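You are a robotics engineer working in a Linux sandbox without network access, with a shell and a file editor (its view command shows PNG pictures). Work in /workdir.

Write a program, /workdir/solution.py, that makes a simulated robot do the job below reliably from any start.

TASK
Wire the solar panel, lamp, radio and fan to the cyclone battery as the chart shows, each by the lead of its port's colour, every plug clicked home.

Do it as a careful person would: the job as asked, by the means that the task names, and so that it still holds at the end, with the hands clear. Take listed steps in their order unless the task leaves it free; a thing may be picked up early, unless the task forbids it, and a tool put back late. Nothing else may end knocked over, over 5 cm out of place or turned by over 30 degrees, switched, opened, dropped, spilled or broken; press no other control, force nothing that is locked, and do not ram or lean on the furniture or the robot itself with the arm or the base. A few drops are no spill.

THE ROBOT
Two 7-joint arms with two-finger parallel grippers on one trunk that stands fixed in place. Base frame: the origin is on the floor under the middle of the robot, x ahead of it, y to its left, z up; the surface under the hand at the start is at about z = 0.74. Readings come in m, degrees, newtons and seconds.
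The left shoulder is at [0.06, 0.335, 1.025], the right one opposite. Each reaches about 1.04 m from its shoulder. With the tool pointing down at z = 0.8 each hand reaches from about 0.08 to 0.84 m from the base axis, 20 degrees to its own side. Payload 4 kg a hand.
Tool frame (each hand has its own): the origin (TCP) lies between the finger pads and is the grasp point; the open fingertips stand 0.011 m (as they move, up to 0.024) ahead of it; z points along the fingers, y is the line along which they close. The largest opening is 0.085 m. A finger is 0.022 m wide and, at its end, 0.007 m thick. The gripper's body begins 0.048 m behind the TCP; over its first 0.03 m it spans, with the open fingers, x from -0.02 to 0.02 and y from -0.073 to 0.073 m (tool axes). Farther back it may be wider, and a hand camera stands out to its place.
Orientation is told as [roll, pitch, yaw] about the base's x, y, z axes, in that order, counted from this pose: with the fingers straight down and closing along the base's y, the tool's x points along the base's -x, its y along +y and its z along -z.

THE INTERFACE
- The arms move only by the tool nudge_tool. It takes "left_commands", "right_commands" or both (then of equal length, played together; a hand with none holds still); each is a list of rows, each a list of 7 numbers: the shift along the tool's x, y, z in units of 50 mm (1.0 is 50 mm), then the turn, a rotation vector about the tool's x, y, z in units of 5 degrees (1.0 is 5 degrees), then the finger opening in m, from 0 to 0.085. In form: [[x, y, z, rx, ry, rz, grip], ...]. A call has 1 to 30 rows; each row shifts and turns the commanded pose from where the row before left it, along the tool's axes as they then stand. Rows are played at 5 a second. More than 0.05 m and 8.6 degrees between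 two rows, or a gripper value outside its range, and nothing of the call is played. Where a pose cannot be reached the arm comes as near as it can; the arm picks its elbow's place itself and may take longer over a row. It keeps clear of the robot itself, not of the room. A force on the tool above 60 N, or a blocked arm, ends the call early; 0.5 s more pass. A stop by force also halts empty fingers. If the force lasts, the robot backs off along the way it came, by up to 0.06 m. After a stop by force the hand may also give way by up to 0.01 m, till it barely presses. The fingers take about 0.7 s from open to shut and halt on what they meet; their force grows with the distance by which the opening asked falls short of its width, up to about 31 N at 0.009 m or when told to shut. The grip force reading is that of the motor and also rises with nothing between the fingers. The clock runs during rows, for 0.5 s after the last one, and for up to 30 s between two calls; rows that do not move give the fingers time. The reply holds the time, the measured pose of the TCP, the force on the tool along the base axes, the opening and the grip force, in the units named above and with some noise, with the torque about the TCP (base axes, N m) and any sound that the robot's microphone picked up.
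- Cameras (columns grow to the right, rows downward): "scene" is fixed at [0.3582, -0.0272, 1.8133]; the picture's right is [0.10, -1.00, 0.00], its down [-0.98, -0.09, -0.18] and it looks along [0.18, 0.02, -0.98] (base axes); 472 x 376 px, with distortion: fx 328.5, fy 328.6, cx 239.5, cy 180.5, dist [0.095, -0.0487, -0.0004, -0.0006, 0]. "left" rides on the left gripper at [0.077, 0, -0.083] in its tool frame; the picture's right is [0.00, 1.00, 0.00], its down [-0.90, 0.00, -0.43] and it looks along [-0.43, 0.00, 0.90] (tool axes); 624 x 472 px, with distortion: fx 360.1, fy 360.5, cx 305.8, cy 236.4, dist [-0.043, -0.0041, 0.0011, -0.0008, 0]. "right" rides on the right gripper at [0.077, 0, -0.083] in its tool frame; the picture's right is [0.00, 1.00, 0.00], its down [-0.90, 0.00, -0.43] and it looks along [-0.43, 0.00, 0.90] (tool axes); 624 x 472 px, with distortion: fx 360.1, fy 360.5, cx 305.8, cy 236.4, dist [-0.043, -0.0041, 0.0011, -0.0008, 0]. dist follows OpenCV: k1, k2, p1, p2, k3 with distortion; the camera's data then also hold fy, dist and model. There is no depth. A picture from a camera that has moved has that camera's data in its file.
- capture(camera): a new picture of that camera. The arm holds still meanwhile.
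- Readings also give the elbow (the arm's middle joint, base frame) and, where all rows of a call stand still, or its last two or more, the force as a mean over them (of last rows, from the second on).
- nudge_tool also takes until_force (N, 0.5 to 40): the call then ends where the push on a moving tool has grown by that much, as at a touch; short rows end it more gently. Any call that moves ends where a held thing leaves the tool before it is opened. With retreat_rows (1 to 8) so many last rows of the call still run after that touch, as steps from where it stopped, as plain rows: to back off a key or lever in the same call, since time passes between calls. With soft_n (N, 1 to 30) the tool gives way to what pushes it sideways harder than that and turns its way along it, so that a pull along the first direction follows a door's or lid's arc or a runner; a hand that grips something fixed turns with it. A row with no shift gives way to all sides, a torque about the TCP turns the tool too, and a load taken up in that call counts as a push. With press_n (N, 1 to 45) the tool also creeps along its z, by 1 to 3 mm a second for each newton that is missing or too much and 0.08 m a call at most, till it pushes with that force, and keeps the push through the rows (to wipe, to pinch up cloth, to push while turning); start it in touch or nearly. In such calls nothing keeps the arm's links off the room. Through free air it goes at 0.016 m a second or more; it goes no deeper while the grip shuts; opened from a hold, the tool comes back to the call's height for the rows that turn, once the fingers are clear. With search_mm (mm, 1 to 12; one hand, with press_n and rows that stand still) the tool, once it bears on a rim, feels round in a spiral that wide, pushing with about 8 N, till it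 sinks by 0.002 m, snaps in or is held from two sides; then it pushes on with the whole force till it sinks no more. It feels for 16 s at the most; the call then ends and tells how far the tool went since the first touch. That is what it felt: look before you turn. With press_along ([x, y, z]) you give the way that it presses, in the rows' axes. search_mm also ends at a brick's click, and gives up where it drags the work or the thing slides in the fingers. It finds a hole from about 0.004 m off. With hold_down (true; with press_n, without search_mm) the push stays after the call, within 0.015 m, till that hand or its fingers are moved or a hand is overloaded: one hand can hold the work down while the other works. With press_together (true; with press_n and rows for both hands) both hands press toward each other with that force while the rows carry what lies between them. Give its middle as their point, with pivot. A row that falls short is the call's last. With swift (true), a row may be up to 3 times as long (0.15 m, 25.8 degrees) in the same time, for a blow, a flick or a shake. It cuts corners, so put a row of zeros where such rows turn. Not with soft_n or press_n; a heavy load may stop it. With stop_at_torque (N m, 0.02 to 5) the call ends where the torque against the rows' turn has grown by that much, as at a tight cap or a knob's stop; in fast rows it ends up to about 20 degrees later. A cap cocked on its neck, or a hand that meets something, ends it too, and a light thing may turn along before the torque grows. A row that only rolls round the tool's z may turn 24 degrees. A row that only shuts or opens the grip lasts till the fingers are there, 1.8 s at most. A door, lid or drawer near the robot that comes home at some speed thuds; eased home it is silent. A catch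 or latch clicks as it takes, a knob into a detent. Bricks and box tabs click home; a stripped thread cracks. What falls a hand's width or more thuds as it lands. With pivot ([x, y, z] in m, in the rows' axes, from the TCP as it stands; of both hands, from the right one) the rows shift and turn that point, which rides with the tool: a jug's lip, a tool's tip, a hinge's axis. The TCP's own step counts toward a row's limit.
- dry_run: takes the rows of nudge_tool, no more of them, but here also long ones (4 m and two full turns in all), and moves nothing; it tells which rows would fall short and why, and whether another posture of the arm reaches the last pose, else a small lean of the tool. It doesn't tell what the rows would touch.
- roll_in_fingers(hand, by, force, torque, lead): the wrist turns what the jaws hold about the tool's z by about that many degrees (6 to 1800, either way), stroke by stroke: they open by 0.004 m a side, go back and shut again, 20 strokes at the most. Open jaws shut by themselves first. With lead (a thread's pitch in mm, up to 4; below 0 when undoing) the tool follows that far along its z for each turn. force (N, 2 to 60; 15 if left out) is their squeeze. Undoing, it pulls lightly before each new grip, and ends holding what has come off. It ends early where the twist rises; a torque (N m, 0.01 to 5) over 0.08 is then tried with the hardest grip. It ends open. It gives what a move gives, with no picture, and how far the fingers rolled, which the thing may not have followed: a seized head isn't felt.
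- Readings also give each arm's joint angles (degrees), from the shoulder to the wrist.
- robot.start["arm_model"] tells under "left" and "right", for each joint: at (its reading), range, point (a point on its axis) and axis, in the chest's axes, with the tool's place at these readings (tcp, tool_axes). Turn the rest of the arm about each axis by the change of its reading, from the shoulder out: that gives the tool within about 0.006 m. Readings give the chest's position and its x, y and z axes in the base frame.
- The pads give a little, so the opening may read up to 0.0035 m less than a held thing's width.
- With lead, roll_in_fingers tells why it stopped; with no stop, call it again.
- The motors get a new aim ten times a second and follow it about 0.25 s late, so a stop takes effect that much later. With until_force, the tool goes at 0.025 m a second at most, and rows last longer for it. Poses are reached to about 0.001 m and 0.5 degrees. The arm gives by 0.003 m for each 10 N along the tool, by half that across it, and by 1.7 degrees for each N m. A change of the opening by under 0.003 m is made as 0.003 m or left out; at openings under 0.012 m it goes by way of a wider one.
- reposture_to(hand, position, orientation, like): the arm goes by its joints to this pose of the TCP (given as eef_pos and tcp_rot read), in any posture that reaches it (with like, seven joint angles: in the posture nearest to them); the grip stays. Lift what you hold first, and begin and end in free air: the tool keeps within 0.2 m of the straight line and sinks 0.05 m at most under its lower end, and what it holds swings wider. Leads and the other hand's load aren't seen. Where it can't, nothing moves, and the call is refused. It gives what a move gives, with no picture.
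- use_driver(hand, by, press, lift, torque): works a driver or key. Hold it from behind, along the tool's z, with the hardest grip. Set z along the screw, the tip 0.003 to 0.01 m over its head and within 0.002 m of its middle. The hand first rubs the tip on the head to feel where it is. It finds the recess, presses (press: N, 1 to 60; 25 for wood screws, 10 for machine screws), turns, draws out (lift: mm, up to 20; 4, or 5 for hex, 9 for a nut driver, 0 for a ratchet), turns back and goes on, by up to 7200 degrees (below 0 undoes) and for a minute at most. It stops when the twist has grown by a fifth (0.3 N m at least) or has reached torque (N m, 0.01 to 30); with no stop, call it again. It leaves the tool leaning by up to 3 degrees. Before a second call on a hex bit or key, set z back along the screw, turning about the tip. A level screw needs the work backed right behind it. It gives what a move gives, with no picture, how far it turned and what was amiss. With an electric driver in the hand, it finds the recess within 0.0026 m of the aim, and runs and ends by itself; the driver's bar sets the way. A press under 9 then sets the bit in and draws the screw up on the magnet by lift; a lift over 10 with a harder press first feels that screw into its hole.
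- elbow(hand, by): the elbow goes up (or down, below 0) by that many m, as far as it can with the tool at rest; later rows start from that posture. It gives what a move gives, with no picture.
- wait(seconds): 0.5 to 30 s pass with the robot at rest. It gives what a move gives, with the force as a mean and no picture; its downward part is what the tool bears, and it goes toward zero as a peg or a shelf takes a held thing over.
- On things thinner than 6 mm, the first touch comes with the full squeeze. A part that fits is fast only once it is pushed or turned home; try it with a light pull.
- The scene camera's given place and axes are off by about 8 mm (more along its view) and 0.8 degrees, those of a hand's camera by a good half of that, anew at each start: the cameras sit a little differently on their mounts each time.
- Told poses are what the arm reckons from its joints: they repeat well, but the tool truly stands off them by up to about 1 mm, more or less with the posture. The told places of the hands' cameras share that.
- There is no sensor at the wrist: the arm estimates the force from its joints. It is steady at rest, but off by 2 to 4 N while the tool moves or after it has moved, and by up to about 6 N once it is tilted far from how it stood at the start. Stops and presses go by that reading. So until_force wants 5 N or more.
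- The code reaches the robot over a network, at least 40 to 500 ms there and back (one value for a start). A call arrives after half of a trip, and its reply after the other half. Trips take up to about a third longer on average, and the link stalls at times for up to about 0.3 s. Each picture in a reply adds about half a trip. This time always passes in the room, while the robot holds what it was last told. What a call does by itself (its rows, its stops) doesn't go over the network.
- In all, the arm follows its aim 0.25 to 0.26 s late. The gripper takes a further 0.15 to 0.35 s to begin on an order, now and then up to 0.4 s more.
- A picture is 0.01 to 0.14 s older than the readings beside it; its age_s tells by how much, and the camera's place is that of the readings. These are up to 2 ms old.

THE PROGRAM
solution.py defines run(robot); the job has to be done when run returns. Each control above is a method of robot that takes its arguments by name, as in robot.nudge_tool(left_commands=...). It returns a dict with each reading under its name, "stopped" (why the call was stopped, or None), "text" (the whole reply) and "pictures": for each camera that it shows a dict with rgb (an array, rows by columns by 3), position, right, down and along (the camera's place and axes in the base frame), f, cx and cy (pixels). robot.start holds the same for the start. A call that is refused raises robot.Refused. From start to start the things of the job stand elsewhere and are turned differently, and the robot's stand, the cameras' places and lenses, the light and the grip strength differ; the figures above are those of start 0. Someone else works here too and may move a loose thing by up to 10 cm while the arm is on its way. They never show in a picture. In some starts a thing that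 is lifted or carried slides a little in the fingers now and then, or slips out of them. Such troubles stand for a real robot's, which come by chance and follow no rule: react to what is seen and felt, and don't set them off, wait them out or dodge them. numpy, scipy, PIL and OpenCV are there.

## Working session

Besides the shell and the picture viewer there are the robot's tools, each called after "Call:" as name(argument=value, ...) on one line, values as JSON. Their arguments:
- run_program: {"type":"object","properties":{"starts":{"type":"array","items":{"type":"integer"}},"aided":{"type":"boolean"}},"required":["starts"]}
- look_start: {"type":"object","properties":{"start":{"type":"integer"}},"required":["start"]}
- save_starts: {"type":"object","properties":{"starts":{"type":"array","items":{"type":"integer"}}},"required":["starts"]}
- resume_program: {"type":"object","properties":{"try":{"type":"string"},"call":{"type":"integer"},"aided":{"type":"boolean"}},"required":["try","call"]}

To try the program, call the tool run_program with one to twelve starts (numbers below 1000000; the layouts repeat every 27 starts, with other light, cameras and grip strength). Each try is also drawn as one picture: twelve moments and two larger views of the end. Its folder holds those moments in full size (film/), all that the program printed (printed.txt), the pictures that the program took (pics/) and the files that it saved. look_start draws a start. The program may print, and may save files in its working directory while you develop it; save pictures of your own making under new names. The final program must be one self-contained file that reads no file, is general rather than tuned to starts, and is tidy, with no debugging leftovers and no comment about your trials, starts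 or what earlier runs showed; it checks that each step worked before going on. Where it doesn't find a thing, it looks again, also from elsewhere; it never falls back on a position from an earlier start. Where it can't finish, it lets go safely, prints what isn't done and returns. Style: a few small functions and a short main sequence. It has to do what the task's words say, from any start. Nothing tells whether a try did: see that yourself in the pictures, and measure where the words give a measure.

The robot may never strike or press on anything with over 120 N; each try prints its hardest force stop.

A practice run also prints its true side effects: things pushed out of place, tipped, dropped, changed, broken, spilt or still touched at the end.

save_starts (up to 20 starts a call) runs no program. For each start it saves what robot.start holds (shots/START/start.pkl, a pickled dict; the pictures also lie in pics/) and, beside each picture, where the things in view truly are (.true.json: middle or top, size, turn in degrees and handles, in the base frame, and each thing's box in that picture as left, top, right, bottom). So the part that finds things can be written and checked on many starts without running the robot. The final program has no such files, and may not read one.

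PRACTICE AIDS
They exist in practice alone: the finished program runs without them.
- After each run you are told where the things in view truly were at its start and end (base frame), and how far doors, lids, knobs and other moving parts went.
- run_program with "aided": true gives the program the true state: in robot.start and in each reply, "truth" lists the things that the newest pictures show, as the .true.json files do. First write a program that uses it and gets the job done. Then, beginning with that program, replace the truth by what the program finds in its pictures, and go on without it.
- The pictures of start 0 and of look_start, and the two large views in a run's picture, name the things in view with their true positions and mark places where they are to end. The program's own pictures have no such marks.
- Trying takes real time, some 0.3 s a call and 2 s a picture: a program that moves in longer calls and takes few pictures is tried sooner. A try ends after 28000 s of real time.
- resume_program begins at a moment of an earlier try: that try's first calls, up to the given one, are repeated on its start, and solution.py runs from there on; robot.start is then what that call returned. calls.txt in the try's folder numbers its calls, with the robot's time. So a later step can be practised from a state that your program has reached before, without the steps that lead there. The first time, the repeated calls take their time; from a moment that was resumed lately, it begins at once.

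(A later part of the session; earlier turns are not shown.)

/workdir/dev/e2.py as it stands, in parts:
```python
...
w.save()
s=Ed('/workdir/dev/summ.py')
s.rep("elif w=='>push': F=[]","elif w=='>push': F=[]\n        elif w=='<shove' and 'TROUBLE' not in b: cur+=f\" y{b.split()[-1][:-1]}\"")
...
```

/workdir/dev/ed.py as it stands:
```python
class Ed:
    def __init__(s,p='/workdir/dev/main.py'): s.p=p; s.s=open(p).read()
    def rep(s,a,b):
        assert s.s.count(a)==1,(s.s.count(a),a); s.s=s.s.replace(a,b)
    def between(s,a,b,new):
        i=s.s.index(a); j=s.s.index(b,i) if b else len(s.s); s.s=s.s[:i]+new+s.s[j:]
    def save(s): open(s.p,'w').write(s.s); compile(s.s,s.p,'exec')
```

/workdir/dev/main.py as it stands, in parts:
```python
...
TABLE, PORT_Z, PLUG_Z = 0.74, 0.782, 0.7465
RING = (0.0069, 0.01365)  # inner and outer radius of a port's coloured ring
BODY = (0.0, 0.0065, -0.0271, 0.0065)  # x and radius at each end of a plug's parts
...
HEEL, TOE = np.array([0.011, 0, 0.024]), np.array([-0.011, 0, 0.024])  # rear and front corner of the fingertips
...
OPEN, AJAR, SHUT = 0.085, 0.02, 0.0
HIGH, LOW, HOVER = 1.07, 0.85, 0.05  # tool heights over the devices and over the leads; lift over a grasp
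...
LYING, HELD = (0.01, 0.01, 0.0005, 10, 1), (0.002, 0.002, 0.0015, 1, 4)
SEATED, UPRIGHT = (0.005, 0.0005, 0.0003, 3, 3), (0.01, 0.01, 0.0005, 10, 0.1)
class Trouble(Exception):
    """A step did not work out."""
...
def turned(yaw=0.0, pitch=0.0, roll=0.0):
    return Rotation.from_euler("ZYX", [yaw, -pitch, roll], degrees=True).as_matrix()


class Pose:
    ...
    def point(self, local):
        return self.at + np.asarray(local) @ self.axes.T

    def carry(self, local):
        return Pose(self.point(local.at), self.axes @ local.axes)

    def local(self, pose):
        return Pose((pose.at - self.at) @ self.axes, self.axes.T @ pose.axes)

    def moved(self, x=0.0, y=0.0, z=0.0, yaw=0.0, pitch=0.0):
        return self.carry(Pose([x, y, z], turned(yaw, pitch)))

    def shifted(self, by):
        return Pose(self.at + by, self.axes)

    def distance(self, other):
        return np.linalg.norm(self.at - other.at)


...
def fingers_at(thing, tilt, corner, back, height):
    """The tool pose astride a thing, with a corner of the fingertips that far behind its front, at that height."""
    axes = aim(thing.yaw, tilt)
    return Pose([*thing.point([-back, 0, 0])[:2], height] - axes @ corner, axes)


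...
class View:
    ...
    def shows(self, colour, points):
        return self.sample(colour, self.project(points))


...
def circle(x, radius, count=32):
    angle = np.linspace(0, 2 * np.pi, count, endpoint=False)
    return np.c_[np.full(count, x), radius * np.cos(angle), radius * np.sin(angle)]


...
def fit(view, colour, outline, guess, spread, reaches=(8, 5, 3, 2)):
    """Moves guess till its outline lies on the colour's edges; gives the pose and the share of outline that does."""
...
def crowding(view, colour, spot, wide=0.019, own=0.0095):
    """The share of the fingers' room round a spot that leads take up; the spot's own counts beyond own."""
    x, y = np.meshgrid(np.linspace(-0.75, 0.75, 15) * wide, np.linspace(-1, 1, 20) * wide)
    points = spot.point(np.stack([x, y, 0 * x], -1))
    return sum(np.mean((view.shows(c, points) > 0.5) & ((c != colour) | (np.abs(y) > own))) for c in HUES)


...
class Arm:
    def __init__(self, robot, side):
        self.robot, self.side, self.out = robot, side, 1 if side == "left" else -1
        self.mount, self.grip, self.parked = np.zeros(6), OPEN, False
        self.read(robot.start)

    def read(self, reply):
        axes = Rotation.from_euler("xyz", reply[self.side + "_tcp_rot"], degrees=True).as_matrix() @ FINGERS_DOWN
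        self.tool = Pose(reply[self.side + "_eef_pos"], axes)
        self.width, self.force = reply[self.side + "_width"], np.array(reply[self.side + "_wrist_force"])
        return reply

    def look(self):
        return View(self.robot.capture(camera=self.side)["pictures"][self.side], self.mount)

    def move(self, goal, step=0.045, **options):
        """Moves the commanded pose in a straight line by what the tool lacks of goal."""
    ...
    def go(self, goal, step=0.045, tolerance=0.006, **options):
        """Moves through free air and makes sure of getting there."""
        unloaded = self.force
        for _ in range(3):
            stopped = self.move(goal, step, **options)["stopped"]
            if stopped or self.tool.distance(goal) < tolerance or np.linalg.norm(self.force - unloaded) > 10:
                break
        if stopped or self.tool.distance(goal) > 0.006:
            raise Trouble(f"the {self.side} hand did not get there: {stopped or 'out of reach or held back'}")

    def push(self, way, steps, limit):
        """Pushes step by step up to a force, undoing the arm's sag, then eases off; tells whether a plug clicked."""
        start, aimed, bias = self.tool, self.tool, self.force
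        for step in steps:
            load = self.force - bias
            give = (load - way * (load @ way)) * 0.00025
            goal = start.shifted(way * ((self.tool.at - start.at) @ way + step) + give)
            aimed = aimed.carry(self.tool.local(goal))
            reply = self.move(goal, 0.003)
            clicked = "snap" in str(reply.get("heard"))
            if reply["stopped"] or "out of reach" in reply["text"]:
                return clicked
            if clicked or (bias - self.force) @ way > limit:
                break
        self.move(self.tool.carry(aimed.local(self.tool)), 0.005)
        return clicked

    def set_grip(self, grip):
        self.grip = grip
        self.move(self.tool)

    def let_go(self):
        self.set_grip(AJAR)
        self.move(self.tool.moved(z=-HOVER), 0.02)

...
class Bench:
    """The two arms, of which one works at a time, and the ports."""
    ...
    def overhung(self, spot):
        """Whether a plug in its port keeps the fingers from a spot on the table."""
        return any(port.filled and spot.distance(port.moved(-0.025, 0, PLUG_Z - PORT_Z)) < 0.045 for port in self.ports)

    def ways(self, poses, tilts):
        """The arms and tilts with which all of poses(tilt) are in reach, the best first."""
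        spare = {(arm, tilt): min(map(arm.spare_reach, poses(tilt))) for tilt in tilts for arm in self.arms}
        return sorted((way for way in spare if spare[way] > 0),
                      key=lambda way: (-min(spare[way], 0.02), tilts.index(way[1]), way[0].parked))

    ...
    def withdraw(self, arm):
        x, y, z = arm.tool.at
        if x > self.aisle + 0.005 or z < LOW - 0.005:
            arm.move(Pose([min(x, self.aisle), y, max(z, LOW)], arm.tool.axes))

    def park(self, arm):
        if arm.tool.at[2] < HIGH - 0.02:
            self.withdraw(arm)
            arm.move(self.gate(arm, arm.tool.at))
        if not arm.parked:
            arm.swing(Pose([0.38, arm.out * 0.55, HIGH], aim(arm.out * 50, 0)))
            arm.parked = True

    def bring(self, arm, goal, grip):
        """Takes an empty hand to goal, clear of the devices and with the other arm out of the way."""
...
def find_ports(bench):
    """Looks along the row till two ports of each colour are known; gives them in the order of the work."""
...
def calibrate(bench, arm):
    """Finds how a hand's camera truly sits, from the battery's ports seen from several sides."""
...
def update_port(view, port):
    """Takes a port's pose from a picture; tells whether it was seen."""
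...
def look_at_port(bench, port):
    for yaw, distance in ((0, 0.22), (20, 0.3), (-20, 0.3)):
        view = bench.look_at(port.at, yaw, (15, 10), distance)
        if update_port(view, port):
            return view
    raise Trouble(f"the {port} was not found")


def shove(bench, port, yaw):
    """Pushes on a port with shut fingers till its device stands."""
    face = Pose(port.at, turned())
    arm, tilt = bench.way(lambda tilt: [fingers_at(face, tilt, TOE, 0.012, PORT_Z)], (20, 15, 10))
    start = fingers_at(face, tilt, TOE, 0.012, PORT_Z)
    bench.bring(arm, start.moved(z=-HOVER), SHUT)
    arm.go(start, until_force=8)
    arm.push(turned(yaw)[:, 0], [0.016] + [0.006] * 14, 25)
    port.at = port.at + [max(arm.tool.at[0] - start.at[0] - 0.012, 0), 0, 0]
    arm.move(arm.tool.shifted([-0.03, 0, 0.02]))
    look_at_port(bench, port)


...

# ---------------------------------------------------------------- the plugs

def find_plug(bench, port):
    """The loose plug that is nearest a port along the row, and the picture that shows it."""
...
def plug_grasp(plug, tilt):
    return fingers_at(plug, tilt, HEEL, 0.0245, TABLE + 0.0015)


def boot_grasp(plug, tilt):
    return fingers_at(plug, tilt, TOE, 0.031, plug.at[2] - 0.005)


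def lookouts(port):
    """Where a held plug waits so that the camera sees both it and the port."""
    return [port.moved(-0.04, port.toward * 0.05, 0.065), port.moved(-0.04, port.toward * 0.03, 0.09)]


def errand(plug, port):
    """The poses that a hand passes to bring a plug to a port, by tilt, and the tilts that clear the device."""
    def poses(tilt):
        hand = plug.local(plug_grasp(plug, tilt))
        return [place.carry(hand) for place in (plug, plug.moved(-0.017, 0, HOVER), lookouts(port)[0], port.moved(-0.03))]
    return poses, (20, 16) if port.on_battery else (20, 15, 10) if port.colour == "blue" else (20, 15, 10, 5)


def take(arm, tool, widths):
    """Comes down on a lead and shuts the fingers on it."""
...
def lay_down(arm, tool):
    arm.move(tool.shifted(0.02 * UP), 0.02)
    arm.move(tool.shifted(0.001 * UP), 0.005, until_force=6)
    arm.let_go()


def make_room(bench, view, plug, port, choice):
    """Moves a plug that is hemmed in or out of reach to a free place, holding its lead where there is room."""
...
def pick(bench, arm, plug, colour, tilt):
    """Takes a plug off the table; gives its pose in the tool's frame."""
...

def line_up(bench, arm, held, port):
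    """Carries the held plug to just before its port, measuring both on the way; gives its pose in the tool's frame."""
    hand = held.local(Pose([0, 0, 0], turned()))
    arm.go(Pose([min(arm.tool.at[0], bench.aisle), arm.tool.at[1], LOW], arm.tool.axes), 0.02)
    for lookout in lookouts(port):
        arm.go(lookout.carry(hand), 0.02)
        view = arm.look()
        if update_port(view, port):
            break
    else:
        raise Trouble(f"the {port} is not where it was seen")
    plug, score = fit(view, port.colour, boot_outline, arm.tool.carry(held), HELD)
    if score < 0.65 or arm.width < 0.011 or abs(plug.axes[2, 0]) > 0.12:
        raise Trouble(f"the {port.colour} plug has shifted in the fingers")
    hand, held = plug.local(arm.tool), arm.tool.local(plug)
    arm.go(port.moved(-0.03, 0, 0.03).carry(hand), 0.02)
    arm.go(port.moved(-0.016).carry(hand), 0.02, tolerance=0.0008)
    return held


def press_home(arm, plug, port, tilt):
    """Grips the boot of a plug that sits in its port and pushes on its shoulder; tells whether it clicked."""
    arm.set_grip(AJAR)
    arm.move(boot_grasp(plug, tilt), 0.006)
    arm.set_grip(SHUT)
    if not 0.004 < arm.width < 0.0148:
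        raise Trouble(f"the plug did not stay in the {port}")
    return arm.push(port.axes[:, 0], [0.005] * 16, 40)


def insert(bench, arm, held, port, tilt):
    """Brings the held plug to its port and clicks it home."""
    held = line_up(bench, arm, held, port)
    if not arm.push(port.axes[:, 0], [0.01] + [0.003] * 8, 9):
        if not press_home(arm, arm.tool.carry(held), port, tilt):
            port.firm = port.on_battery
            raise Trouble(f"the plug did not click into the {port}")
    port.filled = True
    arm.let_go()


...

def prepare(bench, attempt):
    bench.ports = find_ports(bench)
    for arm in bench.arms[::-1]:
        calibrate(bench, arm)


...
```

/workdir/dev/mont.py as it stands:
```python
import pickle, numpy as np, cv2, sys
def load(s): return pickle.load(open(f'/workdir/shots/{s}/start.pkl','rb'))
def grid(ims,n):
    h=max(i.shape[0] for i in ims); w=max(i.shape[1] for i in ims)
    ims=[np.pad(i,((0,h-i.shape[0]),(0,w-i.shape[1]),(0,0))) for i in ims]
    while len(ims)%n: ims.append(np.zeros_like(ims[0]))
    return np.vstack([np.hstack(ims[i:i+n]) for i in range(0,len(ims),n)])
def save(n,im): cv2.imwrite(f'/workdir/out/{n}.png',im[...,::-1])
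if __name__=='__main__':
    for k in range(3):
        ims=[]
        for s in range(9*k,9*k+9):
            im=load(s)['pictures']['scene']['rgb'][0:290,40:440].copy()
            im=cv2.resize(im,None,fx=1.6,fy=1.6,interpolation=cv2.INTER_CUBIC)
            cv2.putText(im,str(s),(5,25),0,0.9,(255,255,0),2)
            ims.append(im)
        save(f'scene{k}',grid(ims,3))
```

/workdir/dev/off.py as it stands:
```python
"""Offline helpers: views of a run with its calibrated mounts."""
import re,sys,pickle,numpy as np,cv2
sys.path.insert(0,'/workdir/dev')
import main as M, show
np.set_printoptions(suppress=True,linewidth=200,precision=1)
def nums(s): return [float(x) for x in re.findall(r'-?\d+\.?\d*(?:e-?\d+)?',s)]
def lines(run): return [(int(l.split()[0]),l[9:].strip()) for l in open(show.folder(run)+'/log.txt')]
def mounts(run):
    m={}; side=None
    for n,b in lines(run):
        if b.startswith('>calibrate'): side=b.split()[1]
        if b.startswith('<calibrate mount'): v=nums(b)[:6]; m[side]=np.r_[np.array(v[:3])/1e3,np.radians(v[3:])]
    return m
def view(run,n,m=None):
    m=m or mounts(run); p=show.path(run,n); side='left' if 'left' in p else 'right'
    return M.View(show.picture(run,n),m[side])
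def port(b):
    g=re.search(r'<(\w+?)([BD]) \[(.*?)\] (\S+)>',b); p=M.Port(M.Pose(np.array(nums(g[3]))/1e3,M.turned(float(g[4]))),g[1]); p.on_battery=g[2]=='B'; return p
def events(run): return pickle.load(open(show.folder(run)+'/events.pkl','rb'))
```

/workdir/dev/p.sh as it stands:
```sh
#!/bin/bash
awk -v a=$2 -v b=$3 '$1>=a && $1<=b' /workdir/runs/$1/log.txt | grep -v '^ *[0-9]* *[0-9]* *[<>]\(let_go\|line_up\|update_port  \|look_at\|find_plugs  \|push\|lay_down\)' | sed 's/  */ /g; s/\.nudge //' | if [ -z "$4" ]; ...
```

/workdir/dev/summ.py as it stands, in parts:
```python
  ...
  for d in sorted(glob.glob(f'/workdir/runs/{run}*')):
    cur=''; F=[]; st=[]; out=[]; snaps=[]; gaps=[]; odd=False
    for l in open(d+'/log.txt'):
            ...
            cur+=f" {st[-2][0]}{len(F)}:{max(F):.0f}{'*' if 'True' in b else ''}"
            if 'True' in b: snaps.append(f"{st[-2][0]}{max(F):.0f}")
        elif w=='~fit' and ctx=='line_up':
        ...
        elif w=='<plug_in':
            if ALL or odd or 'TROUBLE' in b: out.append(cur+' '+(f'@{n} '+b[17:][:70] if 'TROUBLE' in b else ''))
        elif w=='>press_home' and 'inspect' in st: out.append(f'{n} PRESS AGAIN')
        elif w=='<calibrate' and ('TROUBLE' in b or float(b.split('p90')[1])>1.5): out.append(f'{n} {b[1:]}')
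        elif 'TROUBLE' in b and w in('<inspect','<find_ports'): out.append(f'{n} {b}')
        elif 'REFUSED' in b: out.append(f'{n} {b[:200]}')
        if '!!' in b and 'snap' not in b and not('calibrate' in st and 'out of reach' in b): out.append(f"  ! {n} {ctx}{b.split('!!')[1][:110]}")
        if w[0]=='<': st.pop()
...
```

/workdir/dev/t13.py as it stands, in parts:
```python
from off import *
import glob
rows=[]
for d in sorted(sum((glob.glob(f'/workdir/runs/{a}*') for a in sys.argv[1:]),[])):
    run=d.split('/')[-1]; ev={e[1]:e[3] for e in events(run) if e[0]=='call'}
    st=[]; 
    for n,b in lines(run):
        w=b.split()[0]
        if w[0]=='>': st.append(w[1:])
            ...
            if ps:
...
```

```bash
cd /workdir/dev; cat > e3.py <<'EOF'
from ed import Ed
e=Ed()
e.rep("self.mount, self.grip, self.parked = np.zeros(6), OPEN, False","self.mount, self.grip, self.parked, self.clicks = np.zeros(6), OPEN, False, 0")
e.rep('''np.array(reply[self.side + "_wrist_force"])
''','''np.array(reply[self.side + "_wrist_force"])
        self.clicks += "snap" in str(reply.get("heard"))
''')
e.between('        start, aimed, bias = self.tool','    def set_grip','''        start, aimed, bias, clicks = self.tool, self.tool, self.force, self.clicks
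        for step in steps:
            load = self.force - bias
            give = (load - way * (load @ way)) * 0.00025
            goal = start.shifted(way * ((self.tool.at - start.at) @ way + step) + give)
            aimed = aimed.carry(self.tool.local(goal))
            reply = self.move(goal, 0.003)
            if reply["stopped"] or "out of reach" in reply["text"]:
                aimed = self.tool
            if aimed is self.tool or self.clicks > clicks or np.linalg.norm((self.force - bias)[:2]) > limit:
                break
        self.move(self.tool.carry(aimed.local(self.tool)), 0.005)
        return self.clicks > clicks

''')
e.rep('''        if stopped or self.tool.distance(goal) > 0.006:
            raise Trouble(f"the {self.side} hand did not get there: {stopped or 'out of reach or held back'}")''',
'''        if stopped or self.tool.distance(goal) > 0.006:
            raise Trouble(f"the {self.side} hand did not get there: {(stopped or 'out of reach').split(';')[0]}")''')
e.between('def shove','# ---------------------------------------------------------------- the plugs','''def shove(bench, port, stroke):
    """Pushes on a port with shut fingers, by that stroke or till its device stands."""
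    length = np.linalg.norm(stroke)
    way = np.array(stroke) / length
    before = Pose(port.at - 0.012 * way, turned())
    arm, tilt = bench.way(lambda tilt: [fingers_at(before, tilt, TOE, 0, PORT_Z)], (20, 15, 10))
    start = fingers_at(before, tilt, TOE, 0, PORT_Z)
    bench.bring(arm, start.moved(z=-HOVER), SHUT)
    arm.go(start, until_force=8)
    arm.push(way, [0.016] + [0.006] * round(length / 0.006), 23)
    port.at = port.at + way * max((arm.tool.at - start.at) @ way - 0.012, 0)
    arm.move(arm.tool.shifted([-0.03, 0, 0.02]))
    look_at_port(bench, port)


def back_up(bench, port):
    """Slides a light device squarely against the rail behind it, so that it stands firm for its plug."""
    shove(bench, port, [0.09, 0, 0])
    for _ in range(3):
        if abs(port.yaw) > 2:
            aside = DEPTH * np.sin(np.radians(port.yaw))
            shove(bench, port, [0.01 + 0.4 * abs(aside), aside, 0])
    port.firm = True


def examine(bench, port):
    """Looks whether a port holds a plug at all; one that stands out no longer counts as home."""
    view = look_at_port(bench, port)
    occupied = view.shows(port.colour, port.point(circle(-0.018, 0.003))).mean() > 0.5
    if occupied and port.filled:
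        fits = [fit(view, port.colour, boot_outline, port.moved(-gap), SEATED, (5, 3, 2)) for gap in (0, 0.006, 0.012)]
        port.filled = port.distance(max(fits, key=lambda found: found[1])[0]) < 0.0038
    port.filled = port.filled and occupied
    return occupied


''')
e.rep("RING = (","DEPTH = 0.1  # of the devices, from port to back\nRING = (")
e.between('def boot_grasp','def lookouts','''def boot_grasp(port, tilt, below=0.005):
    """The tool pose at the boot of a plug that is started in its port."""
    return fingers_at(port, tilt, TOE, 0.037, PORT_Z - below)


''')
e.between('def line_up','def prepare','''def line_up(bench, arm, held, port):
    """Carries the held plug to just before its port, measuring both on the way."""
    hand = held.local(Pose([0, 0, 0], turned()))
    arm.go(Pose([min(arm.tool.at[0], bench.aisle), arm.tool.at[1], LOW], arm.tool.axes), 0.02)
    for lookout in lookouts(port):
        arm.go(lookout.carry(hand), 0.02)
        view = arm.look()
        plug, score = fit(view, port.colour, boot_outline, arm.tool.carry(held), HELD)
        if update_port(view, port) and score > 0.68 and arm.width > 0.011:
            break
    else:
        raise Trouble(f"the plug has shifted in the fingers, or the {port} is out of sight")
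    hand = plug.local(arm.tool)
    arm.go(port.moved(-0.03, 0, 0.03).carry(hand), 0.02)
    arm.go(port.moved(-0.016).carry(hand), 0.02, tolerance=0.0008)


def insert(arm, port, tilt):
    """Starts the held plug in its port, then grips its boot and pushes on its shoulder till it clicks."""
    if arm.push(port.axes[:, 0], [0.011] + [0.003] * 8, 14):
        return
    if arm.width > 0.011:
        arm.set_grip(AJAR)
        arm.move(boot_grasp(port, tilt), 0.006)
        arm.set_grip(SHUT)
    if arm.width < 0.003 or not arm.push(port.axes[:, 0], [0.005] * 16, 40):
        port.firm = port.on_battery
        raise Trouble(f"the plug did not click into the {port}")


def put_back(bench, arm, tool):
    """Draws a held plug away from the ports and lays it down with the hand at that pose."""
    if arm.width > 0.003:
        arm.move(arm.tool.shifted([min(-0.02, bench.aisle - arm.tool.at[0]), 0, 0]), 0.01)
        bench.withdraw(arm)
        lay_down(arm, Pose(np.minimum(tool.at, [bench.aisle - 0.02, 1, 1]), tool.axes))


def take_out(bench, port, choice):
    """Takes a plug that hangs loose in its port back to the table."""
    def poses(tilt):
        return [boot_grasp(port, tilt, 0.022), plug_grasp(port.moved(-0.08), tilt)]
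    arm, tilt = bench.way(poses, (15, 10, 5), choice)
    start, end = poses(tilt)
    bench.bring(arm, start.moved(z=-HOVER), AJAR)
    take(arm, start, (0.003, 0.016))
    put_back(bench, arm, end)


def fetchable_plug(bench, port, attempt):
    """Finds the plug for a port, and first moves it to a better place where that is needed."""
    plug, view = find_plug(bench, port)
    middle = plug.moved(-0.014)
    hemmed_in = crowding(view, port.colour, middle) > 0.015 or bench.overhung(middle) or plug.at[0] > port.at[0] - 0.02
    if hemmed_in or abs(plug.yaw) > 50 or attempt % 3 == 2 or not bench.ways(*errand(plug, port)):
        make_room(bench, view, plug, port, attempt // 2)
        plug, view = find_plug(bench, port)
    return plug


def plug_in(bench, port, attempt):
    """One attempt at a port. A plug that does not go in is laid back where it was taken."""
    if examine(bench, port):
        take_out(bench, port, attempt // 2)
    if not port.firm:
        back_up(bench, port)
    plug = fetchable_plug(bench, port, attempt)
    arm, tilt = bench.way(*errand(plug, port), attempt // 2)
    held = pick(bench, arm, plug, port.colour, tilt)
    place = arm.tool
    try:
        line_up(bench, arm, held, port)
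        insert(arm, port, tilt)
    except Trouble:
        put_back(bench, arm, place)
        raise
    port.filled = True
    arm.let_go()


# ---------------------------------------------------------------- the job

''')
e.between('def prepare',None,'''def prepare(bench):
    bench.ports = find_ports(bench)
    for arm in bench.arms[::-1]:
        calibrate(bench, arm)


def stand_clear(bench):
    for arm in bench.arms:
        bench.park(arm)


def run(robot):
    def works(step, *arguments):
        try:
            step(bench, *arguments)
            return True
        except (Trouble, robot.Refused) as trouble:
            print(trouble)
            return False

    bench = Bench(robot)
    works(stand_clear)
    ready = any(works(prepare) for _ in range(3))
    for first in range(0, 18, 6):
        if ready and not all(port.filled for port in bench.ports):
            for port in bench.ports:
                for attempt in range(first, first + 6):
                    if not port.filled:
                        works(plug_in, port, attempt)
            for port in bench.ports[::-1]:
                works(examine, port)
    works(stand_clear)
    undone = [str(port) for port in bench.ports if not port.filled] if bench.ports else ["every port"]
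    print("Not done: " + ", ".join(undone) if undone else "All eight plugs are home.")
''')
e.save()
s=Ed('/workdir/dev/summ.py')
s.rep("elif w=='~fit' and ctx=='inspect': gaps.append(f\"{-float(re.search(r'moved \\[ *(\\S+)',b)[1]):.1f}/{re.search(r'score 0?(\\S+)',b)[1]}\")",
"elif w=='~fit' and ctx=='examine' and n!=lastn: lastn=n; gaps.append(f\"{-float(re.search(r'moved \\[ *(\\S+)',b)[1]):.1f}/{re.search(r'score 0?(\\S+)',b)[1]}\")")
s.rep("cur=''; F=[]","lastn=''; cur=''; F=[]")
s.rep("elif w=='>press_home' and 'inspect' in st: out.append(f'{n} PRESS AGAIN')","elif w=='>take_out': cur+=f' OUT@{n}'; odd=True")
s.rep("'<inspect'","'<examine'")
s.rep("""if 'True' in b: snaps.append(f"{st[-2][0]}{max(F):.0f}")""","""if 'True' in b: snaps.append(f"{max(F):.0f}")""")
s.rep("if '!!' in b and 'snap' not in b and","if '!!' in b and 'snap' not in b and 'left the tool' not in b and")
s.rep("b[17:][:70]","re.sub(r'the (left|right) hand did not get there: (stopped in row .*?: )?','',b[17:])[:70]")
s.save()
EOF
python3 e3.py; grep -n "press_home\|inspect\|persist" main.py
```

```text
(no output)
```

Call:
run_program(starts=[0,8,11,12,15,16], aided=true)

```text
start 0: the program ran to its end; ended at 644 s after 396 calls; force stops 0; side effects: none; picture: runs/021_start0/film.png
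truly, at the start (base frame, m): red lead middle [0.389, 0.168, 0.743]; red plug middle [0.513, 0.021, 0.746], turned -88.0 degrees; red plug middle [0.488, 0.332, 0.746], turned -88.0 degrees; yellow lead middle [0.442, 0.159, 0.743]; yellow plug middle [0.503, 0.088, 0.746], turned -106.0 degrees; yellow plug middle [0.521, 0.197, 0.746], turned -106.0 degrees; blue lead middle [0.454, -0.162, 0.743]; blue plug middle [0.498, -0.074, 0.746], turned -64.0 degrees; blue plug middle [0.543, -0.191, 0.746], turned -64.0 degrees; green lead middle [0.35, -0.193, 0.73]; green plug middle [0.457, -0.03, 0.746], turned -86.0 degrees; green plug middle [0.463, -0.348, 0.746], turned -87.0 degrees; storm lamp middle [0.62, 0.165, 0.827], turned -80.0 degrees; cyclone battery middle [0.641, -0.004, 0.835], turned -91.0 degrees; solar panel middle [0.647, 0.34, 0.862], turned -89.0 degrees
truly, at the end (base frame, m): red lead middle [0.476, 0.181, 0.755]; red plug middle [0.576, 0.02, 0.782], turned -90.0 degrees; red plug middle [0.591, 0.341, 0.782], turned -90.0 degrees; yellow lead middle [0.511, 0.126, 0.774]; yellow plug middle [0.575, 0.067, 0.782], turned -90.0 degrees; yellow plug middle [0.59, 0.178, 0.782], turned -91.0 degrees; blue lead middle [0.509, -0.131, 0.774]; blue plug middle [0.575, -0.074, 0.782], turned -91.0 degrees; blue plug middle [0.591, -0.186, 0.781], turned -90.0 degrees; green lead middle [0.476, -0.193, 0.755]; green plug middle [0.575, -0.027, 0.781], turned -92.0 degrees; green plug middle [0.591, -0.358, 0.782], turned -90.0 degrees; battery fan middle [0.656, -0.358, 0.838], turned -90.0 degrees; solar panel middle [0.656, 0.341, 0.862], turned -90.0 degrees
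All eight plugs are home.

start 8: the program ran to its end; ended at 568 s after 358 calls; force stops 0; side effects: none; picture: runs/021_start8/film.png
truly, at the start (base frame, m): red lead middle [0.286, 0.173, 0.743]; red plug middle [0.398, 0.017, 0.746], turned -92.0 degrees; red plug middle [0.397, 0.329, 0.746], turned -92.0 degrees; yellow lead middle [0.354, 0.125, 0.743]; yellow plug middle [0.429, 0.069, 0.746], turned -93.0 degrees; yellow plug middle [0.423, 0.179, 0.746], turned -93.0 degrees; blue lead middle [0.356, -0.162, 0.743]; blue plug middle [0.43, -0.096, 0.746], turned -85.0 degrees; blue plug middle [0.429, -0.221, 0.746], turned -85.0 degrees; green lead middle [0.305, -0.169, 0.743]; green plug middle [0.444, -0.03, 0.746], turned -98.0 degrees; green plug middle [0.387, -0.347, 0.746], turned -98.0 degrees; storm lamp middle [0.545, 0.168, 0.827], turned -102.0 degrees; cyclone battery middle [0.548, -0.008, 0.835], turned -92.0 degrees
truly, at the end (base frame, m): red lead middle [0.378, 0.175, 0.755]; red plug middle [0.483, 0.017, 0.781], turned -92.0 degrees; red plug middle [0.491, 0.335, 0.782], turned -90.0 degrees; yellow lead middle [0.414, 0.113, 0.776]; yellow plug middle [0.484, 0.064, 0.782], turned -91.0 degrees; yellow plug middle [0.491, 0.159, 0.782], turned -90.0 degrees; blue lead middle [0.413, -0.14, 0.774]; blue plug middle [0.48, -0.077, 0.782], turned -92.0 degrees; blue plug middle [0.491, -0.203, 0.782], turned -89.0 degrees; green lead middle [0.373, -0.183, 0.755]; green plug middle [0.482, -0.029, 0.781], turned -92.0 degrees; green plug middle [0.49, -0.34, 0.782], turned -90.0 degrees; battery fan middle [0.556, -0.34, 0.838], turned -90.0 degrees; solar panel middle [0.556, 0.335, 0.862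], turned -90.0 degrees
All eight plugs are home.

start 11: the program ran to its end; ended at 819 s after 469 calls; force stops 0; side effects: none; picture: runs/021_start11/film.png
truly, at the start (base frame, m): red lead middle [0.251, 0.298, 0.735]; red plug middle [0.345, 0.132, 0.746], turned -98.0 degrees; red plug middle [0.377, 0.438, 0.746], turned -98.0 degrees; yellow lead middle [0.32, 0.226, 0.743]; yellow plug middle [0.399, 0.176, 0.746], turned -89.0 degrees; yellow plug middle [0.385, 0.285, 0.746], turned -89.0 degrees; blue lead middle [0.315, -0.041, 0.743]; blue plug middle [0.405, 0.001, 0.746], turned -102.0 degrees; blue plug middle [0.368, -0.118, 0.746], turned -102.0 degrees; green lead middle [0.252, -0.023, 0.737]; green plug middle [0.414, 0.087, 0.746], turned -109.0 degrees; green plug middle [0.297, -0.212, 0.746], turned -109.0 degrees; cyclone battery middle [0.527, 0.096, 0.835], turned -90.0 degrees; storm radio middle [0.545, -0.096, 0.808], turned -87.0 degrees; storm lamp middle [0.525, 0.282, 0.827], turned -82.0 degrees; battery fan middle [0.53, -0.265, 0.838], turned -104.0 degrees
truly, at the end (base frame, m): red lead middle [0.369, 0.277, 0.756]; red plug middle [0.462, 0.12, 0.781], turned -91.0 degrees; red plug middle [0.49, 0.437, 0.782], turned -89.0 degrees; yellow lead middle [0.407, 0.233, 0.776]; yellow plug middle [0.462, 0.166, 0.782], turned -90.0 degrees; yellow plug middle [0.491, 0.292, 0.782], turned -89.0 degrees; blue lead middle [0.403, -0.039, 0.776]; blue plug middle [0.462, 0.025, 0.782], turned -90.0 degrees; blue plug middle [0.49, -0.095, 0.782], turned -87.0 degrees; green lead middle [0.375, -0.107, 0.755]; green plug middle [0.461, 0.072, 0.781], turned -90.0 degrees; green plug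 middle [0.49, -0.28, 0.782], turned -89.0 degrees; solar panel middle [0.556, 0.437, 0.862], turned -90.0 degrees; storm lamp middle [0.556, 0.292, 0.827], turned -90.0 degrees; battery fan middle [0.556, -0.279, 0.838], turned -90.0 degrees
the plug did not click into the yellow port of the lamp
All eight plugs are home.

start 12: the program ran to its end; ended at 635 s after 399 calls; force stops 0; side effects: none; picture: runs/021_start12/film.png
truly, at the start (base frame, m): red lead middle [0.3, 0.243, 0.743]; red plug middle [0.395, 0.076, 0.746], turned -98.0 degrees; red plug middle [0.427, 0.386, 0.746], turned -98.0 degrees; yellow lead middle [0.325, 0.198, 0.743]; yellow plug middle [0.383, 0.125, 0.746], turned -108.0 degrees; yellow plug middle [0.405, 0.233, 0.746], turned -108.0 degrees; blue lead middle [0.332, -0.102, 0.743]; blue plug middle [0.367, -0.01, 0.746], turned -58.0 degrees; blue plug middle [0.424, -0.122, 0.746], turned -58.0 degrees; green lead middle [0.277, -0.145, 0.742]; green plug middle [0.35, 0.037, 0.746], turned -75.0 degrees; green plug middle [0.421, -0.277, 0.746], turned -75.0 degrees; storm radio middle [0.527, -0.151, 0.808], turned -104.0 degrees; battery fan middle [0.555, -0.295, 0.838], turned -90.0 degrees; storm lamp middle [0.54, 0.229, 0.827], turned -84.0 degrees; cyclone battery middle [0.544, 0.058, 0.835], turned -86.0 degrees
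truly, at the end (base frame, m): red lead middle [0.376, 0.23, 0.754]; red plug middle [0.479, 0.077, 0.781], turned -86.0 degrees; red plug middle [0.489, 0.39, 0.781], turned -90.0 degrees; yellow lead middle [0.412, 0.18, 0.774]; yellow plug middle [0.475, 0.124, 0.782], turned -87.0 degrees; yellow plug middle [0.49, 0.233, 0.782], turned -91.0 degrees; blue lead middle [0.418, -0.095, 0.772]; blue plug middle [0.485, -0.016, 0.782], turned -87.0 degrees; blue plug middle [0.491, -0.164, 0.781], turned -90.0 degrees; green lead middle [0.375, -0.134, 0.755]; green plug middle [0.482, 0.031, 0.781], turned -88.0 degrees; green plug middle [0.489, -0.295, 0.781], turned -90.0 degrees; solar panel middle [0.556, 0.39, 0.862], turned -90.0 degrees; battery fan middle [0.556, -0.295, 0.838], turned -90.0 degrees; storm lamp middle [0.556, 0.233, 0.827], turned -90.0 degrees
All eight plugs are home.

start 15: the program ran to its end; ended at 657 s after 450 calls; force stops 0; side effects: none; picture: runs/021_start15/film.png
truly, at the start (base frame, m): red lead middle [0.355, 0.163, 0.743]; red plug middle [0.493, 0.012, 0.746], turned -83.0 degrees; red plug middle [0.443, 0.319, 0.746], turned -83.0 degrees; yellow lead middle [0.375, 0.119, 0.743]; yellow plug middle [0.463, 0.086, 0.746], turned -77.0 degrees; yellow plug middle [0.426, 0.19, 0.746], turned -77.0 degrees; blue lead middle [0.371, -0.173, 0.743]; blue plug middle [0.43, -0.094, 0.746], turned -74.0 degrees; blue plug middle [0.453, -0.217, 0.746], turned -74.0 degrees; green lead middle [0.307, -0.164, 0.738]; green plug middle [0.41, 0.002, 0.746], turned -85.0 degrees; green plug middle [0.427, -0.317, 0.746], turned -85.0 degrees
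truly, at the end (base frame, m): red lead middle [0.427, 0.198, 0.755]; red plug middle [0.533, 0.032, 0.781], turned -89.0 degrees; red plug middle [0.54, 0.345, 0.781], turned -90.0 degrees; yellow lead middle [0.465, 0.134, 0.774]; yellow plug middle [0.532, 0.079, 0.781], turned -89.0 degrees; yellow plug middle [0.54, 0.188, 0.781], turned -90.0 degrees; blue lead middle [0.465, -0.127, 0.775]; blue plug middle [0.534, -0.062, 0.782], turned -89.0 degrees; blue plug middle [0.54, -0.191, 0.782], turned -90.0 degrees; green lead middle [0.426, -0.176, 0.754]; green plug middle [0.533, -0.014, 0.781], turned -92.0 degrees; green plug middle [0.54, -0.338, 0.782], turned -91.0 degrees; battery fan middle [0.606, -0.338, 0.838], turned -90.0 degrees; solar panel middle [0.606, 0.345, 0.862], turned -90.0 degrees
the plug did not click into the red port of the solar panel
the left hand did not get there: stopped in row 3 (left hand): the held thing left the tool
the plug has shifted in the fingers, or the red port of the battery is out of sight
All eight plugs are home.

start 16: the program ran to its end; ended at 610 s after 367 calls; force stops 0; side effects: none; picture: runs/021_start16/film.png
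truly, at the start (base frame, m): red lead middle [0.386, 0.138, 0.743]; red plug middle [0.47, -0.034, 0.746], turned -102.0 degrees; red plug middle [0.521, 0.274, 0.746], turned -102.0 degrees; yellow lead middle [0.428, 0.038, 0.743]; yellow plug middle [0.521, 0.039, 0.746], turned -56.0 degrees; yellow plug middle [0.45, 0.123, 0.746], turned -56.0 degrees; blue lead middle [0.437, -0.185, 0.743]; blue plug middle [0.511, -0.12, 0.746], turned -86.0 degrees; blue plug middle [0.509, -0.245, 0.746], turned -86.0 degrees; green lead middle [0.368, -0.243, 0.742]; green plug middle [0.465, -0.073, 0.746], turned -83.0 degrees; green plug middle [0.493, -0.393, 0.746], turned -83.0 degrees; storm radio middle [0.63, -0.244, 0.808], turned -97.0 degrees; battery fan middle [0.641, -0.388, 0.838], turned -89.0 degrees; cyclone battery middle [0.655, -0.05, 0.835], turned -90.0 degrees
truly, at the end (base frame, m): red lead middle [0.479, 0.125, 0.755]; red plug middle [0.588, -0.026, 0.781], turned -90.0 degrees; red plug middle [0.591, 0.281, 0.782], turned -90.0 degrees; yellow lead middle [0.517, 0.074, 0.775]; yellow plug middle [0.59, 0.021, 0.782], turned -90.0 degrees; yellow plug middle [0.589, 0.128, 0.782], turned -90.0 degrees; blue lead middle [0.518, -0.183, 0.776]; blue plug middle [0.59, -0.12, 0.782], turned -90.0 degrees; blue plug middle [0.591, -0.248, 0.782], turned -90.0 degrees; green lead middle [0.477, -0.229, 0.755]; green plug middle [0.59, -0.073, 0.782], turned -90.0 degrees; green plug middle [0.59, -0.387, 0.782], turned -90.0 degrees; battery fan middle [0.656, -0.387, 0.838], turned -90.0 degrees
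All eight plugs are home.
```

```bash
cd /workdir/dev; python3 summ.py 021; grep -h "<shove" ../runs/021*/log.txt | awk '{printf "%s %s; ", $5, $NF}' | tr -d '<>'
```

```text
== 021_start0 snaps 25 32 10 11 13 30 23 17 | gaps 1.3/1.00 0.7/.97 0.7/.97 0.9/.89 1.5/.95 1.5/.97 1.0/.97 0.6/.95
== 021_start11 snaps 11 27 16 17 31 11 18 26 | gaps 2.7/.92 1.3/1.00 1.3/1.00 1.3/.97 1.5/.95 1.0/.97 1.5/.97 1.6/.97
   43 calibrate mount [ 1.8 -1.6 -0.5] [0.03, 0.0, -0.18] z 782.5 n 28 p90 1.77
   78 redB ROOM@85 R20 held[0.4 0.6 0.3]-1.2 s0.77 err[2.6 0. 0.4] y-1 t89 i6:18 i6:27* 
   129 yellowD s9:33 y9.2 s5:22 y-0.1 L5 held[-0.1 -1.1 0.1]-0.1 s0.97 err[-0.7 -1.6 0. ] y0 t90 i4:30 @181 the plug did not click into the yellow port of the lamp
   181 yellowD s4:23 y0.1 ROOM@195 L10 held[-0.1 -1.1 0.1]0.1 s0.95 err[-0.2 -1.7 0.4] y0 t90 i4:17 i4:16* 
   398 greenB L20 held[ 0.5 -1.4 0.3]-1.1 s0.87 err[-2. -2.6 0.5] y-0 t90 i5:16 i5:26* 
== 021_start12 snaps 13 37 18 15 17 28 10 22 | gaps 2.0/.95 2.7/.97 1.1/1.00 1.3/.95 1.5/.95 1.4/1.00 1.3/.95 2.4/.97
     ! 273 find_plug heard: thud
   256 blueB ROOM@263 R20 held[-0.2 -0.3 0.2]0.7 s0.96 err[-0.5 -0.3 0. ] y-0 t90 i4:15 i6:28* 
== 021_start15 snaps 25 16 14 17 10 19 8 25 | gaps 2.2/.97 1.4/.97 0.5/.97 0.8/1.00 1.1/.95 0.7/.97 1.1/.97 1.3/1.00
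   43 redD s5:23 y-0.1 L15 held[-0.3 1.1 0.1]0.7 s0.98 err[-0.9 1.7 0.2] y-0 t90 i5:16 @80 the plug did not click into the red port of the solar panel
   81 <examine TROUBLE the left hand did not get there: stopped in row 3 (left hand): the held thing left the tool
   80 redD @81 the held thing left the tool
   81 redD OUT@83 s4:24 y-0.1 ROOM@107 L15 held[-0.1 1.1 0.1]0.2 s0.96 err[-1.2 2. 0.7] y1 t90 i5:15 i5:25* 
   143 redB L20 held[0.2 1.3 0.3]0.2 s0.68 err[-1.1 2.7 0.8] y1 t90 held[0.6 1. 0.4]-0.8 s0.64 err[-1.2 2.8 0.1] y1 t90 @166 the plug has shifted in the fingers, or the red port of the battery is
== 021_start16 snaps 11 13 9 9 10 9 13 25 | gaps 1.1/.97 2.2/1.00 0.6/1.00 0.5/1.00 0.8/.97 1.7/.97 2.2/.95 0.7/.97
   109 yellowD s5:24 y3.0 s4:21 y-0.1 ROOM@135 L20 held[ 0.1 -0.5 0.2]0.1 s0.92 err[ 0.2 -0.5 0. ] y-0 t90 i5:9* 
== 021_start8 snaps 16 12 22 10 24 14 11 12 | gaps 1.1/.95 1.1/.95 0.3/.97 0.6/1.00 0.8/.97 -0.2/1.00 0.3/.92 0.6/1.00
redD 0.0; yellowD 11.4; yellowD 0.1; blueD -0.1; greenD -9.4; greenD -0.1; redD -0.3; yellowD 9.2; yellowD -0.1; yellowD 0.1; blueD 1.4; greenD -12.2; greenD -0.0; redD 0.2; yellowD 2.6; yellowD 0.1; blueD -12.9; blueD 0.1; greenD 0.2; redD -0.1; redD -0.1; yellowD -0.0; blueD 2.3; blueD 0.0; greenD -0.5; redD -0.1; yellowD 3.0; yellowD -0.1; blueD -2.7; blueD -0.1; greenD -0.2; redD -0.1; yellowD -12.1; yellowD 0.0; blueD -0.1; greenD -0.2; 
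```

```bash
cd /workdir/dev; F='fit\|pic\|^[0-9]* [0-9]* [<>]\(take\|pick\|find_plugs\|update\)'; ./p.sh 021_start12 262 275 | grep -v "$F" | cut -c1-130; echo; ./p.sh 021_start11 166 181 | grep -v "$F"| cut -c1-130;  echo; ./p.sh 021_start15 68 92 | grep -v "$F"| cut -c1-130; python3 t13.py 021_start11 021_start12 021_start15 | grep "11 yD\|12 rB\|15 rD"; python3 show.py 021_start12 263 274 021_start11 165 182 021_start15 66 83
```

```text
262 419 r [396.7 -34.9 945.1] [0.1, 0.1, 0.1] F [-0.2, 0.3, 0.4] w 0.0853 
263 419 <find_plug (<[377.7 3.1 746.5] 57.1> ) <blueB [500.3 -15.3 782. ] 3.8>
263 419 >make_room <[377.7 3.1 746.5] 57.1> <blueB [500.3 -15.3 782. ] 3.8> 0
264 422 r [364.2 -17.2 815.8] [0.0, -7.9, 57.2] F [-1.7, 1.0, 1.0] w 0.0204 
265 425 r [366.8 -14.5 785.8] [0.0, -7.9, 57.2] F [-1.0, 0.4, 1.5] w 0.0204 {'until_force': 8} 
266 427 r [368.7 -11.1 765.5] [0.1, -8.2, 56.9] F [-1.3, 0.9, 2.0] w 0.0204 {'until_force': 8} 
267 428 r [368.6 -11.1 765.7] [0.2, -8.2, 56.9] F [-1.0, 1.5, 2.6] w 0.0122 
268 430 r [368.9 -11.6 777.1] [0.2, -8.2, 56.9] F [-2.2, 0.5, 1.8] w 0.0122 
269 433 r [379.2 -11.2 786.6] [-0.2, -8.2, 0.0] F [0.0, 0.4, 0.7] w 0.0122 
270 435 r [378.4 -12.7 766.5] [0.3, -8.2, 0.0] F [-1.4, -0.2, 2.2] w 0.0122 {'until_force': 6} 
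271 436 r [378.5 -12.6 766.6] [0.3, -8.2, 0.0] F [-1.6, 0.2, 2.4] w 0.0204 
272 438 r [371.2 -12.5 816.3] [0.3, -8.2, 0.0] F [-2.1, 0.2, 1.5] w 0.0204 
272 438 <make_room None <blueB [500.3 -15.3 782. ] 3.8>
272 438 >find_plug <blueB [500.3 -15.3 782. ] 3.8>
273 440 r [397.8 -34.9 945.9] [0.0, 0.4, 0.0] F [-0.3, 1.1, 0.8] w 0.0853 !! heard: thud
274 440 <find_plug (<[426.2 -14.4 746.5] 15.1> ) <blueB [500.3 -15.3 782. ] 3.8>
274 440 <fetchable_plug <[426.2 -14.4 746.5] 15.1> <blueB [500.3 -15.3 782. ] 3.8>
275 442 r [388.9 -25.3 814.8] [-0.1, -20.0, 15.0] F [-2.0, -1.2, 1.1] w 0.0197 

166 303 l [384.4 283.7 766.2] [0.1, -5.1, 1.4] F [0.8, 1.2, 0.7] w 0.0196 {'until_force': 8} 
167 305 l [384.5 283.8 766.2] [0.1, -5.1, 1.4] F [0.8, 1.2, 0.6] w 0.0128 
168 307 l [384.2 283.9 850.4] [0.1, -5.1, 1.4] F [0.5, 1.4, -1.3] w 0.0128 
169 309 l [450.6 240.6 866.5] [-0.3, -5.1, 0.0] F [-1.3, -0.1, -0.2] w 0.0128 
171 312 l [461.4 292. 831.4] [0.4, -5.0, -0.1] F [-1.4, 0.7, -1.2] w 0.0128 
172 313 l [474. 291. 802.1] [0.2, -6.1, -0.2] F [-5.3, 0.4, 2.6] w 0.0128 
173 315 l [473.9 291.1 802.1] [0.1, -6.0, -0.1] F [-9.1, -2.2, 4.1] w 0.0128 
174 316 l [473.7 291.6 802. ] [0.1, -5.6, -0.1] F [-13.4, -1.4, 6.0] w 0.0128 
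174 316 >insert left <yellowD [506.2 291. 782. ] 0.2> 5
175 318 l [480.3 292.5 800.9] [-0.1, -5.8, 0.0] F [-22.8, 0.3, 8.1] w 0.0128 
176 320 l [480.4 292.9 801.2] [0.1, -4.8, 0.0] F [-27.0, 0.6, 7.2] w 0.0128 
177 321 l [480.5 292.9 801.3] [0.0, -4.8, 0.0] F [-30.4, 2.3, 5.7] w 0.0128 
178 323 l [480.5 293.6 800.3] [0.0, -4.4, 0.0] F [-13.9, -0.3, 3.8] w 0.0128 
179 326 l [478.2 294.4 798.3] [0.1, -5.2, -0.2] F [-3.6, -1.6, -1.9] w 0.0203 
180 328 l [464. 291.4 802.1] [-0.1, -2.6, 0.7] F [-0.9, -0.2, 0.4] w 0.0203 
181 329 l [464. 291.4 802.1] [-0.1, -2.6, 0.7] F [-0.9, -0.2, 0.4] w 0.0 
181 329 <insert TROUBLE the plug did not click into the yellow port of the lamp
181 329 >put_back left <[384.5 283.8 766.2] 1.4>
181 329 <put_back None
181 329 <plug_in TROUBLE the plug did not click into the yellow port of the lamp
181 329 >plug_in <yellowD [506.2 291. 782. ] 0.2> 1
181 329 >examine <yellowD [506.2 291. 782. ] 0.2>

 68 108 <update_port True <redD [555.3 346.4 782. ] 0.2>
 69 110 l [506.5 345. 832.4] [-0.1, -14.6, 0.5] F [1.2, -2.1, -2.0] w 0.0128 
 70 111 l [520.6 345.6 801.7] [0.3, -14.4, 0.3] F [-0.4, -0.8, 0.1] w 0.0128 
 71 112 l [520.8 345.1 803.3] [-0.2, -14.4, 0.5] F [-0.8, -0.2, -0.1] w 0.0128 
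 72 113 l [520.7 345. 802. ] [-0.1, -14.9, 0.5] F [-0.1, -0.5, -0.3] w 0.0128 
 72 113 >insert left <redD [555.3 346.4 782. ] 0.2> 15
 73 115 l [529.4 345.1 802.1] [-0.1, -14.7, 0.6] F [-5.5, -1.2, 1.2] w 0.0128 
 74 116 l [529.9 345.2 802.1] [0.1, -14.5, 0.1] F [-8.2, -1.1, 0.8] w 0.0128 
 75 118 l [531.5 345. 801.7] [-0.2, -14.7, 0.8] F [-11.2, 0.0, 2.4] w 0.0128 
 76 119 l [531.8 345.2 801.7] [0.0, -14.6, 0.3] F [-15.7, -1.6, 2.9] w 0.0128 
 77 120 l [531.8 345.1 801.7] [0.1, -14.8, 0.3] F [-1.5, -1.3, 0.5] w 0.0128 
 78 122 l [531.8 345.1 801.7] [0.1, -14.8, 0.3] F [-1.2, -1.3, 0.6] w 0.0204 
 79 124 l [501.3 346.3 798.2] [0.1, -14.8, -0.2] F [1.2, 0.7, -0.8] w 0.0204 
 80 126 l [500.9 346.1 799.1] [0.1, -14.8, -0.2] F [-1.1, 0.2, 1.3] w 0.0 
 80 126 <insert TROUBLE the plug did not click into the red port of the solar panel
 80 126 >put_back left <[439. 320.3 767. ] 6.9>
 80 126 <put_back None
 80 126 <plug_in TROUBLE the plug did not click into the red port of the solar panel
 80 126 >plug_in <redD [555.3 346.4 782. ] 0.2> 1
 80 126 >examine <redD [555.3 346.4 782. ] 0.2>
 81 127 l [509.4 346.3 868.3] [0.2, -14.8, -0.2] F [-0.2, -1.5, -2.6] w 0.0 STOP !! stopped in row 3 (left hand): the held thing l
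 81 127 <examine TROUBLE the left hand did not get there: stopped in row 3 (left hand): the held thing left the tool
 81 127 <plug_in TROUBLE the left hand did not get there: stopped in row 3 (left hand): the held thing left the tool
 81 127 >plug_in <redD [555.3 346.4 782. ] 0.2> 2
 81 127 >examine <redD [555.3 346.4 782. ] 0.2>
 82 128 l [510.6 345.7 891.6] [0.1, -14.8, -0.2] F [0.1, 0.9, -1.9] w 0.0 
 83 128 <update_port True <redD [555.5 345.8 782. ] 0.2>
 83 128 <examine True <redD [555.5 345.8 782. ] 0.2>
 83 128 >take_out <redD [555.5 345.8 782. ] 0.2> 1
 84 130 l [495. 345.8 831.1] [-0.3, -10.4, 0.3] F [2.1, -0.8, -0.6] w 0.0199 
 84 130 >take left <[503.5 345.6 781.7] 0.2> (0.0030 0.0160)
 85 132 l [499.7 345.6 801.5] [0.0, -9.9, 0.2] F [1.1, -1.1, 2.0] w 0.0199 {'until_force': 8} 
 86 134 l [504.4 345.9 781.4] [0.0, -9.9, 0.3] F [0.9, -1.4, 0.2] w 0.0199 {'until_force': 8} 
 87 136 l [504.6 346. 781.5] [0.0, -9.9, 0.3] F [1.4, -1.1, 0.4] w 0.0071 
 87 136 <take None
 87 136 >put_back left <[457.6 345.4 767. ] 0.2>
 88 137 l [467. 346.3 781.9] [0.1, -9.9, 0.3] F [2.0, -1.4, 0.2] w 0.0071 
 89 139 l [465.6 345.8 849.7] [0.0, -9.9, 0.3] F [1.3, -0.8, -1.4] w 0.0067 
 90 140 l [447.4 345.4 787. ] [0.1, -9.9, 0.2] F [0.9, -0.7, -0.9] w 0.0067 
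 91 142 l [446.6 345.5 768.1] [0.1, -9.9, 0.2] F [1.2, 0.2, 0.7] w 0.0067 {'until_force': 6} 
 92 144 l [446.7 345.5 768.2] [0.1, -9.9, 0.2] F [1.1, 0.1, 0.7] w 0.0199 
021 11 yD i10/23/1 i11/27/0 i11/30/0 i11/14/0 o16/4/0 o16/1/0
021 11 yD i8/8/0 i7/12/0 i6/17/0 o6/2/0 o6/-0/0 i6/10/1 i5/16/1
021 12 rB i8/7/3 i7/10/3 i6/14/3 o6/1/4 o6/-0/4 i6/9/4 i6/15/6 i6/22/7 i5/30/7 i5/37/7
021 15 rD i6/6/2 i5/8/2 i4/11/3 i4/16/4 o4/1/4 o4/-1/4
021 15 rD i6/7/0 i5/8/4 i4/12/4 i3/15/3 i3/3/3 o3/-1/3 o3/-2/3 i3/7/4 i3/15/4 i3/23/5
```

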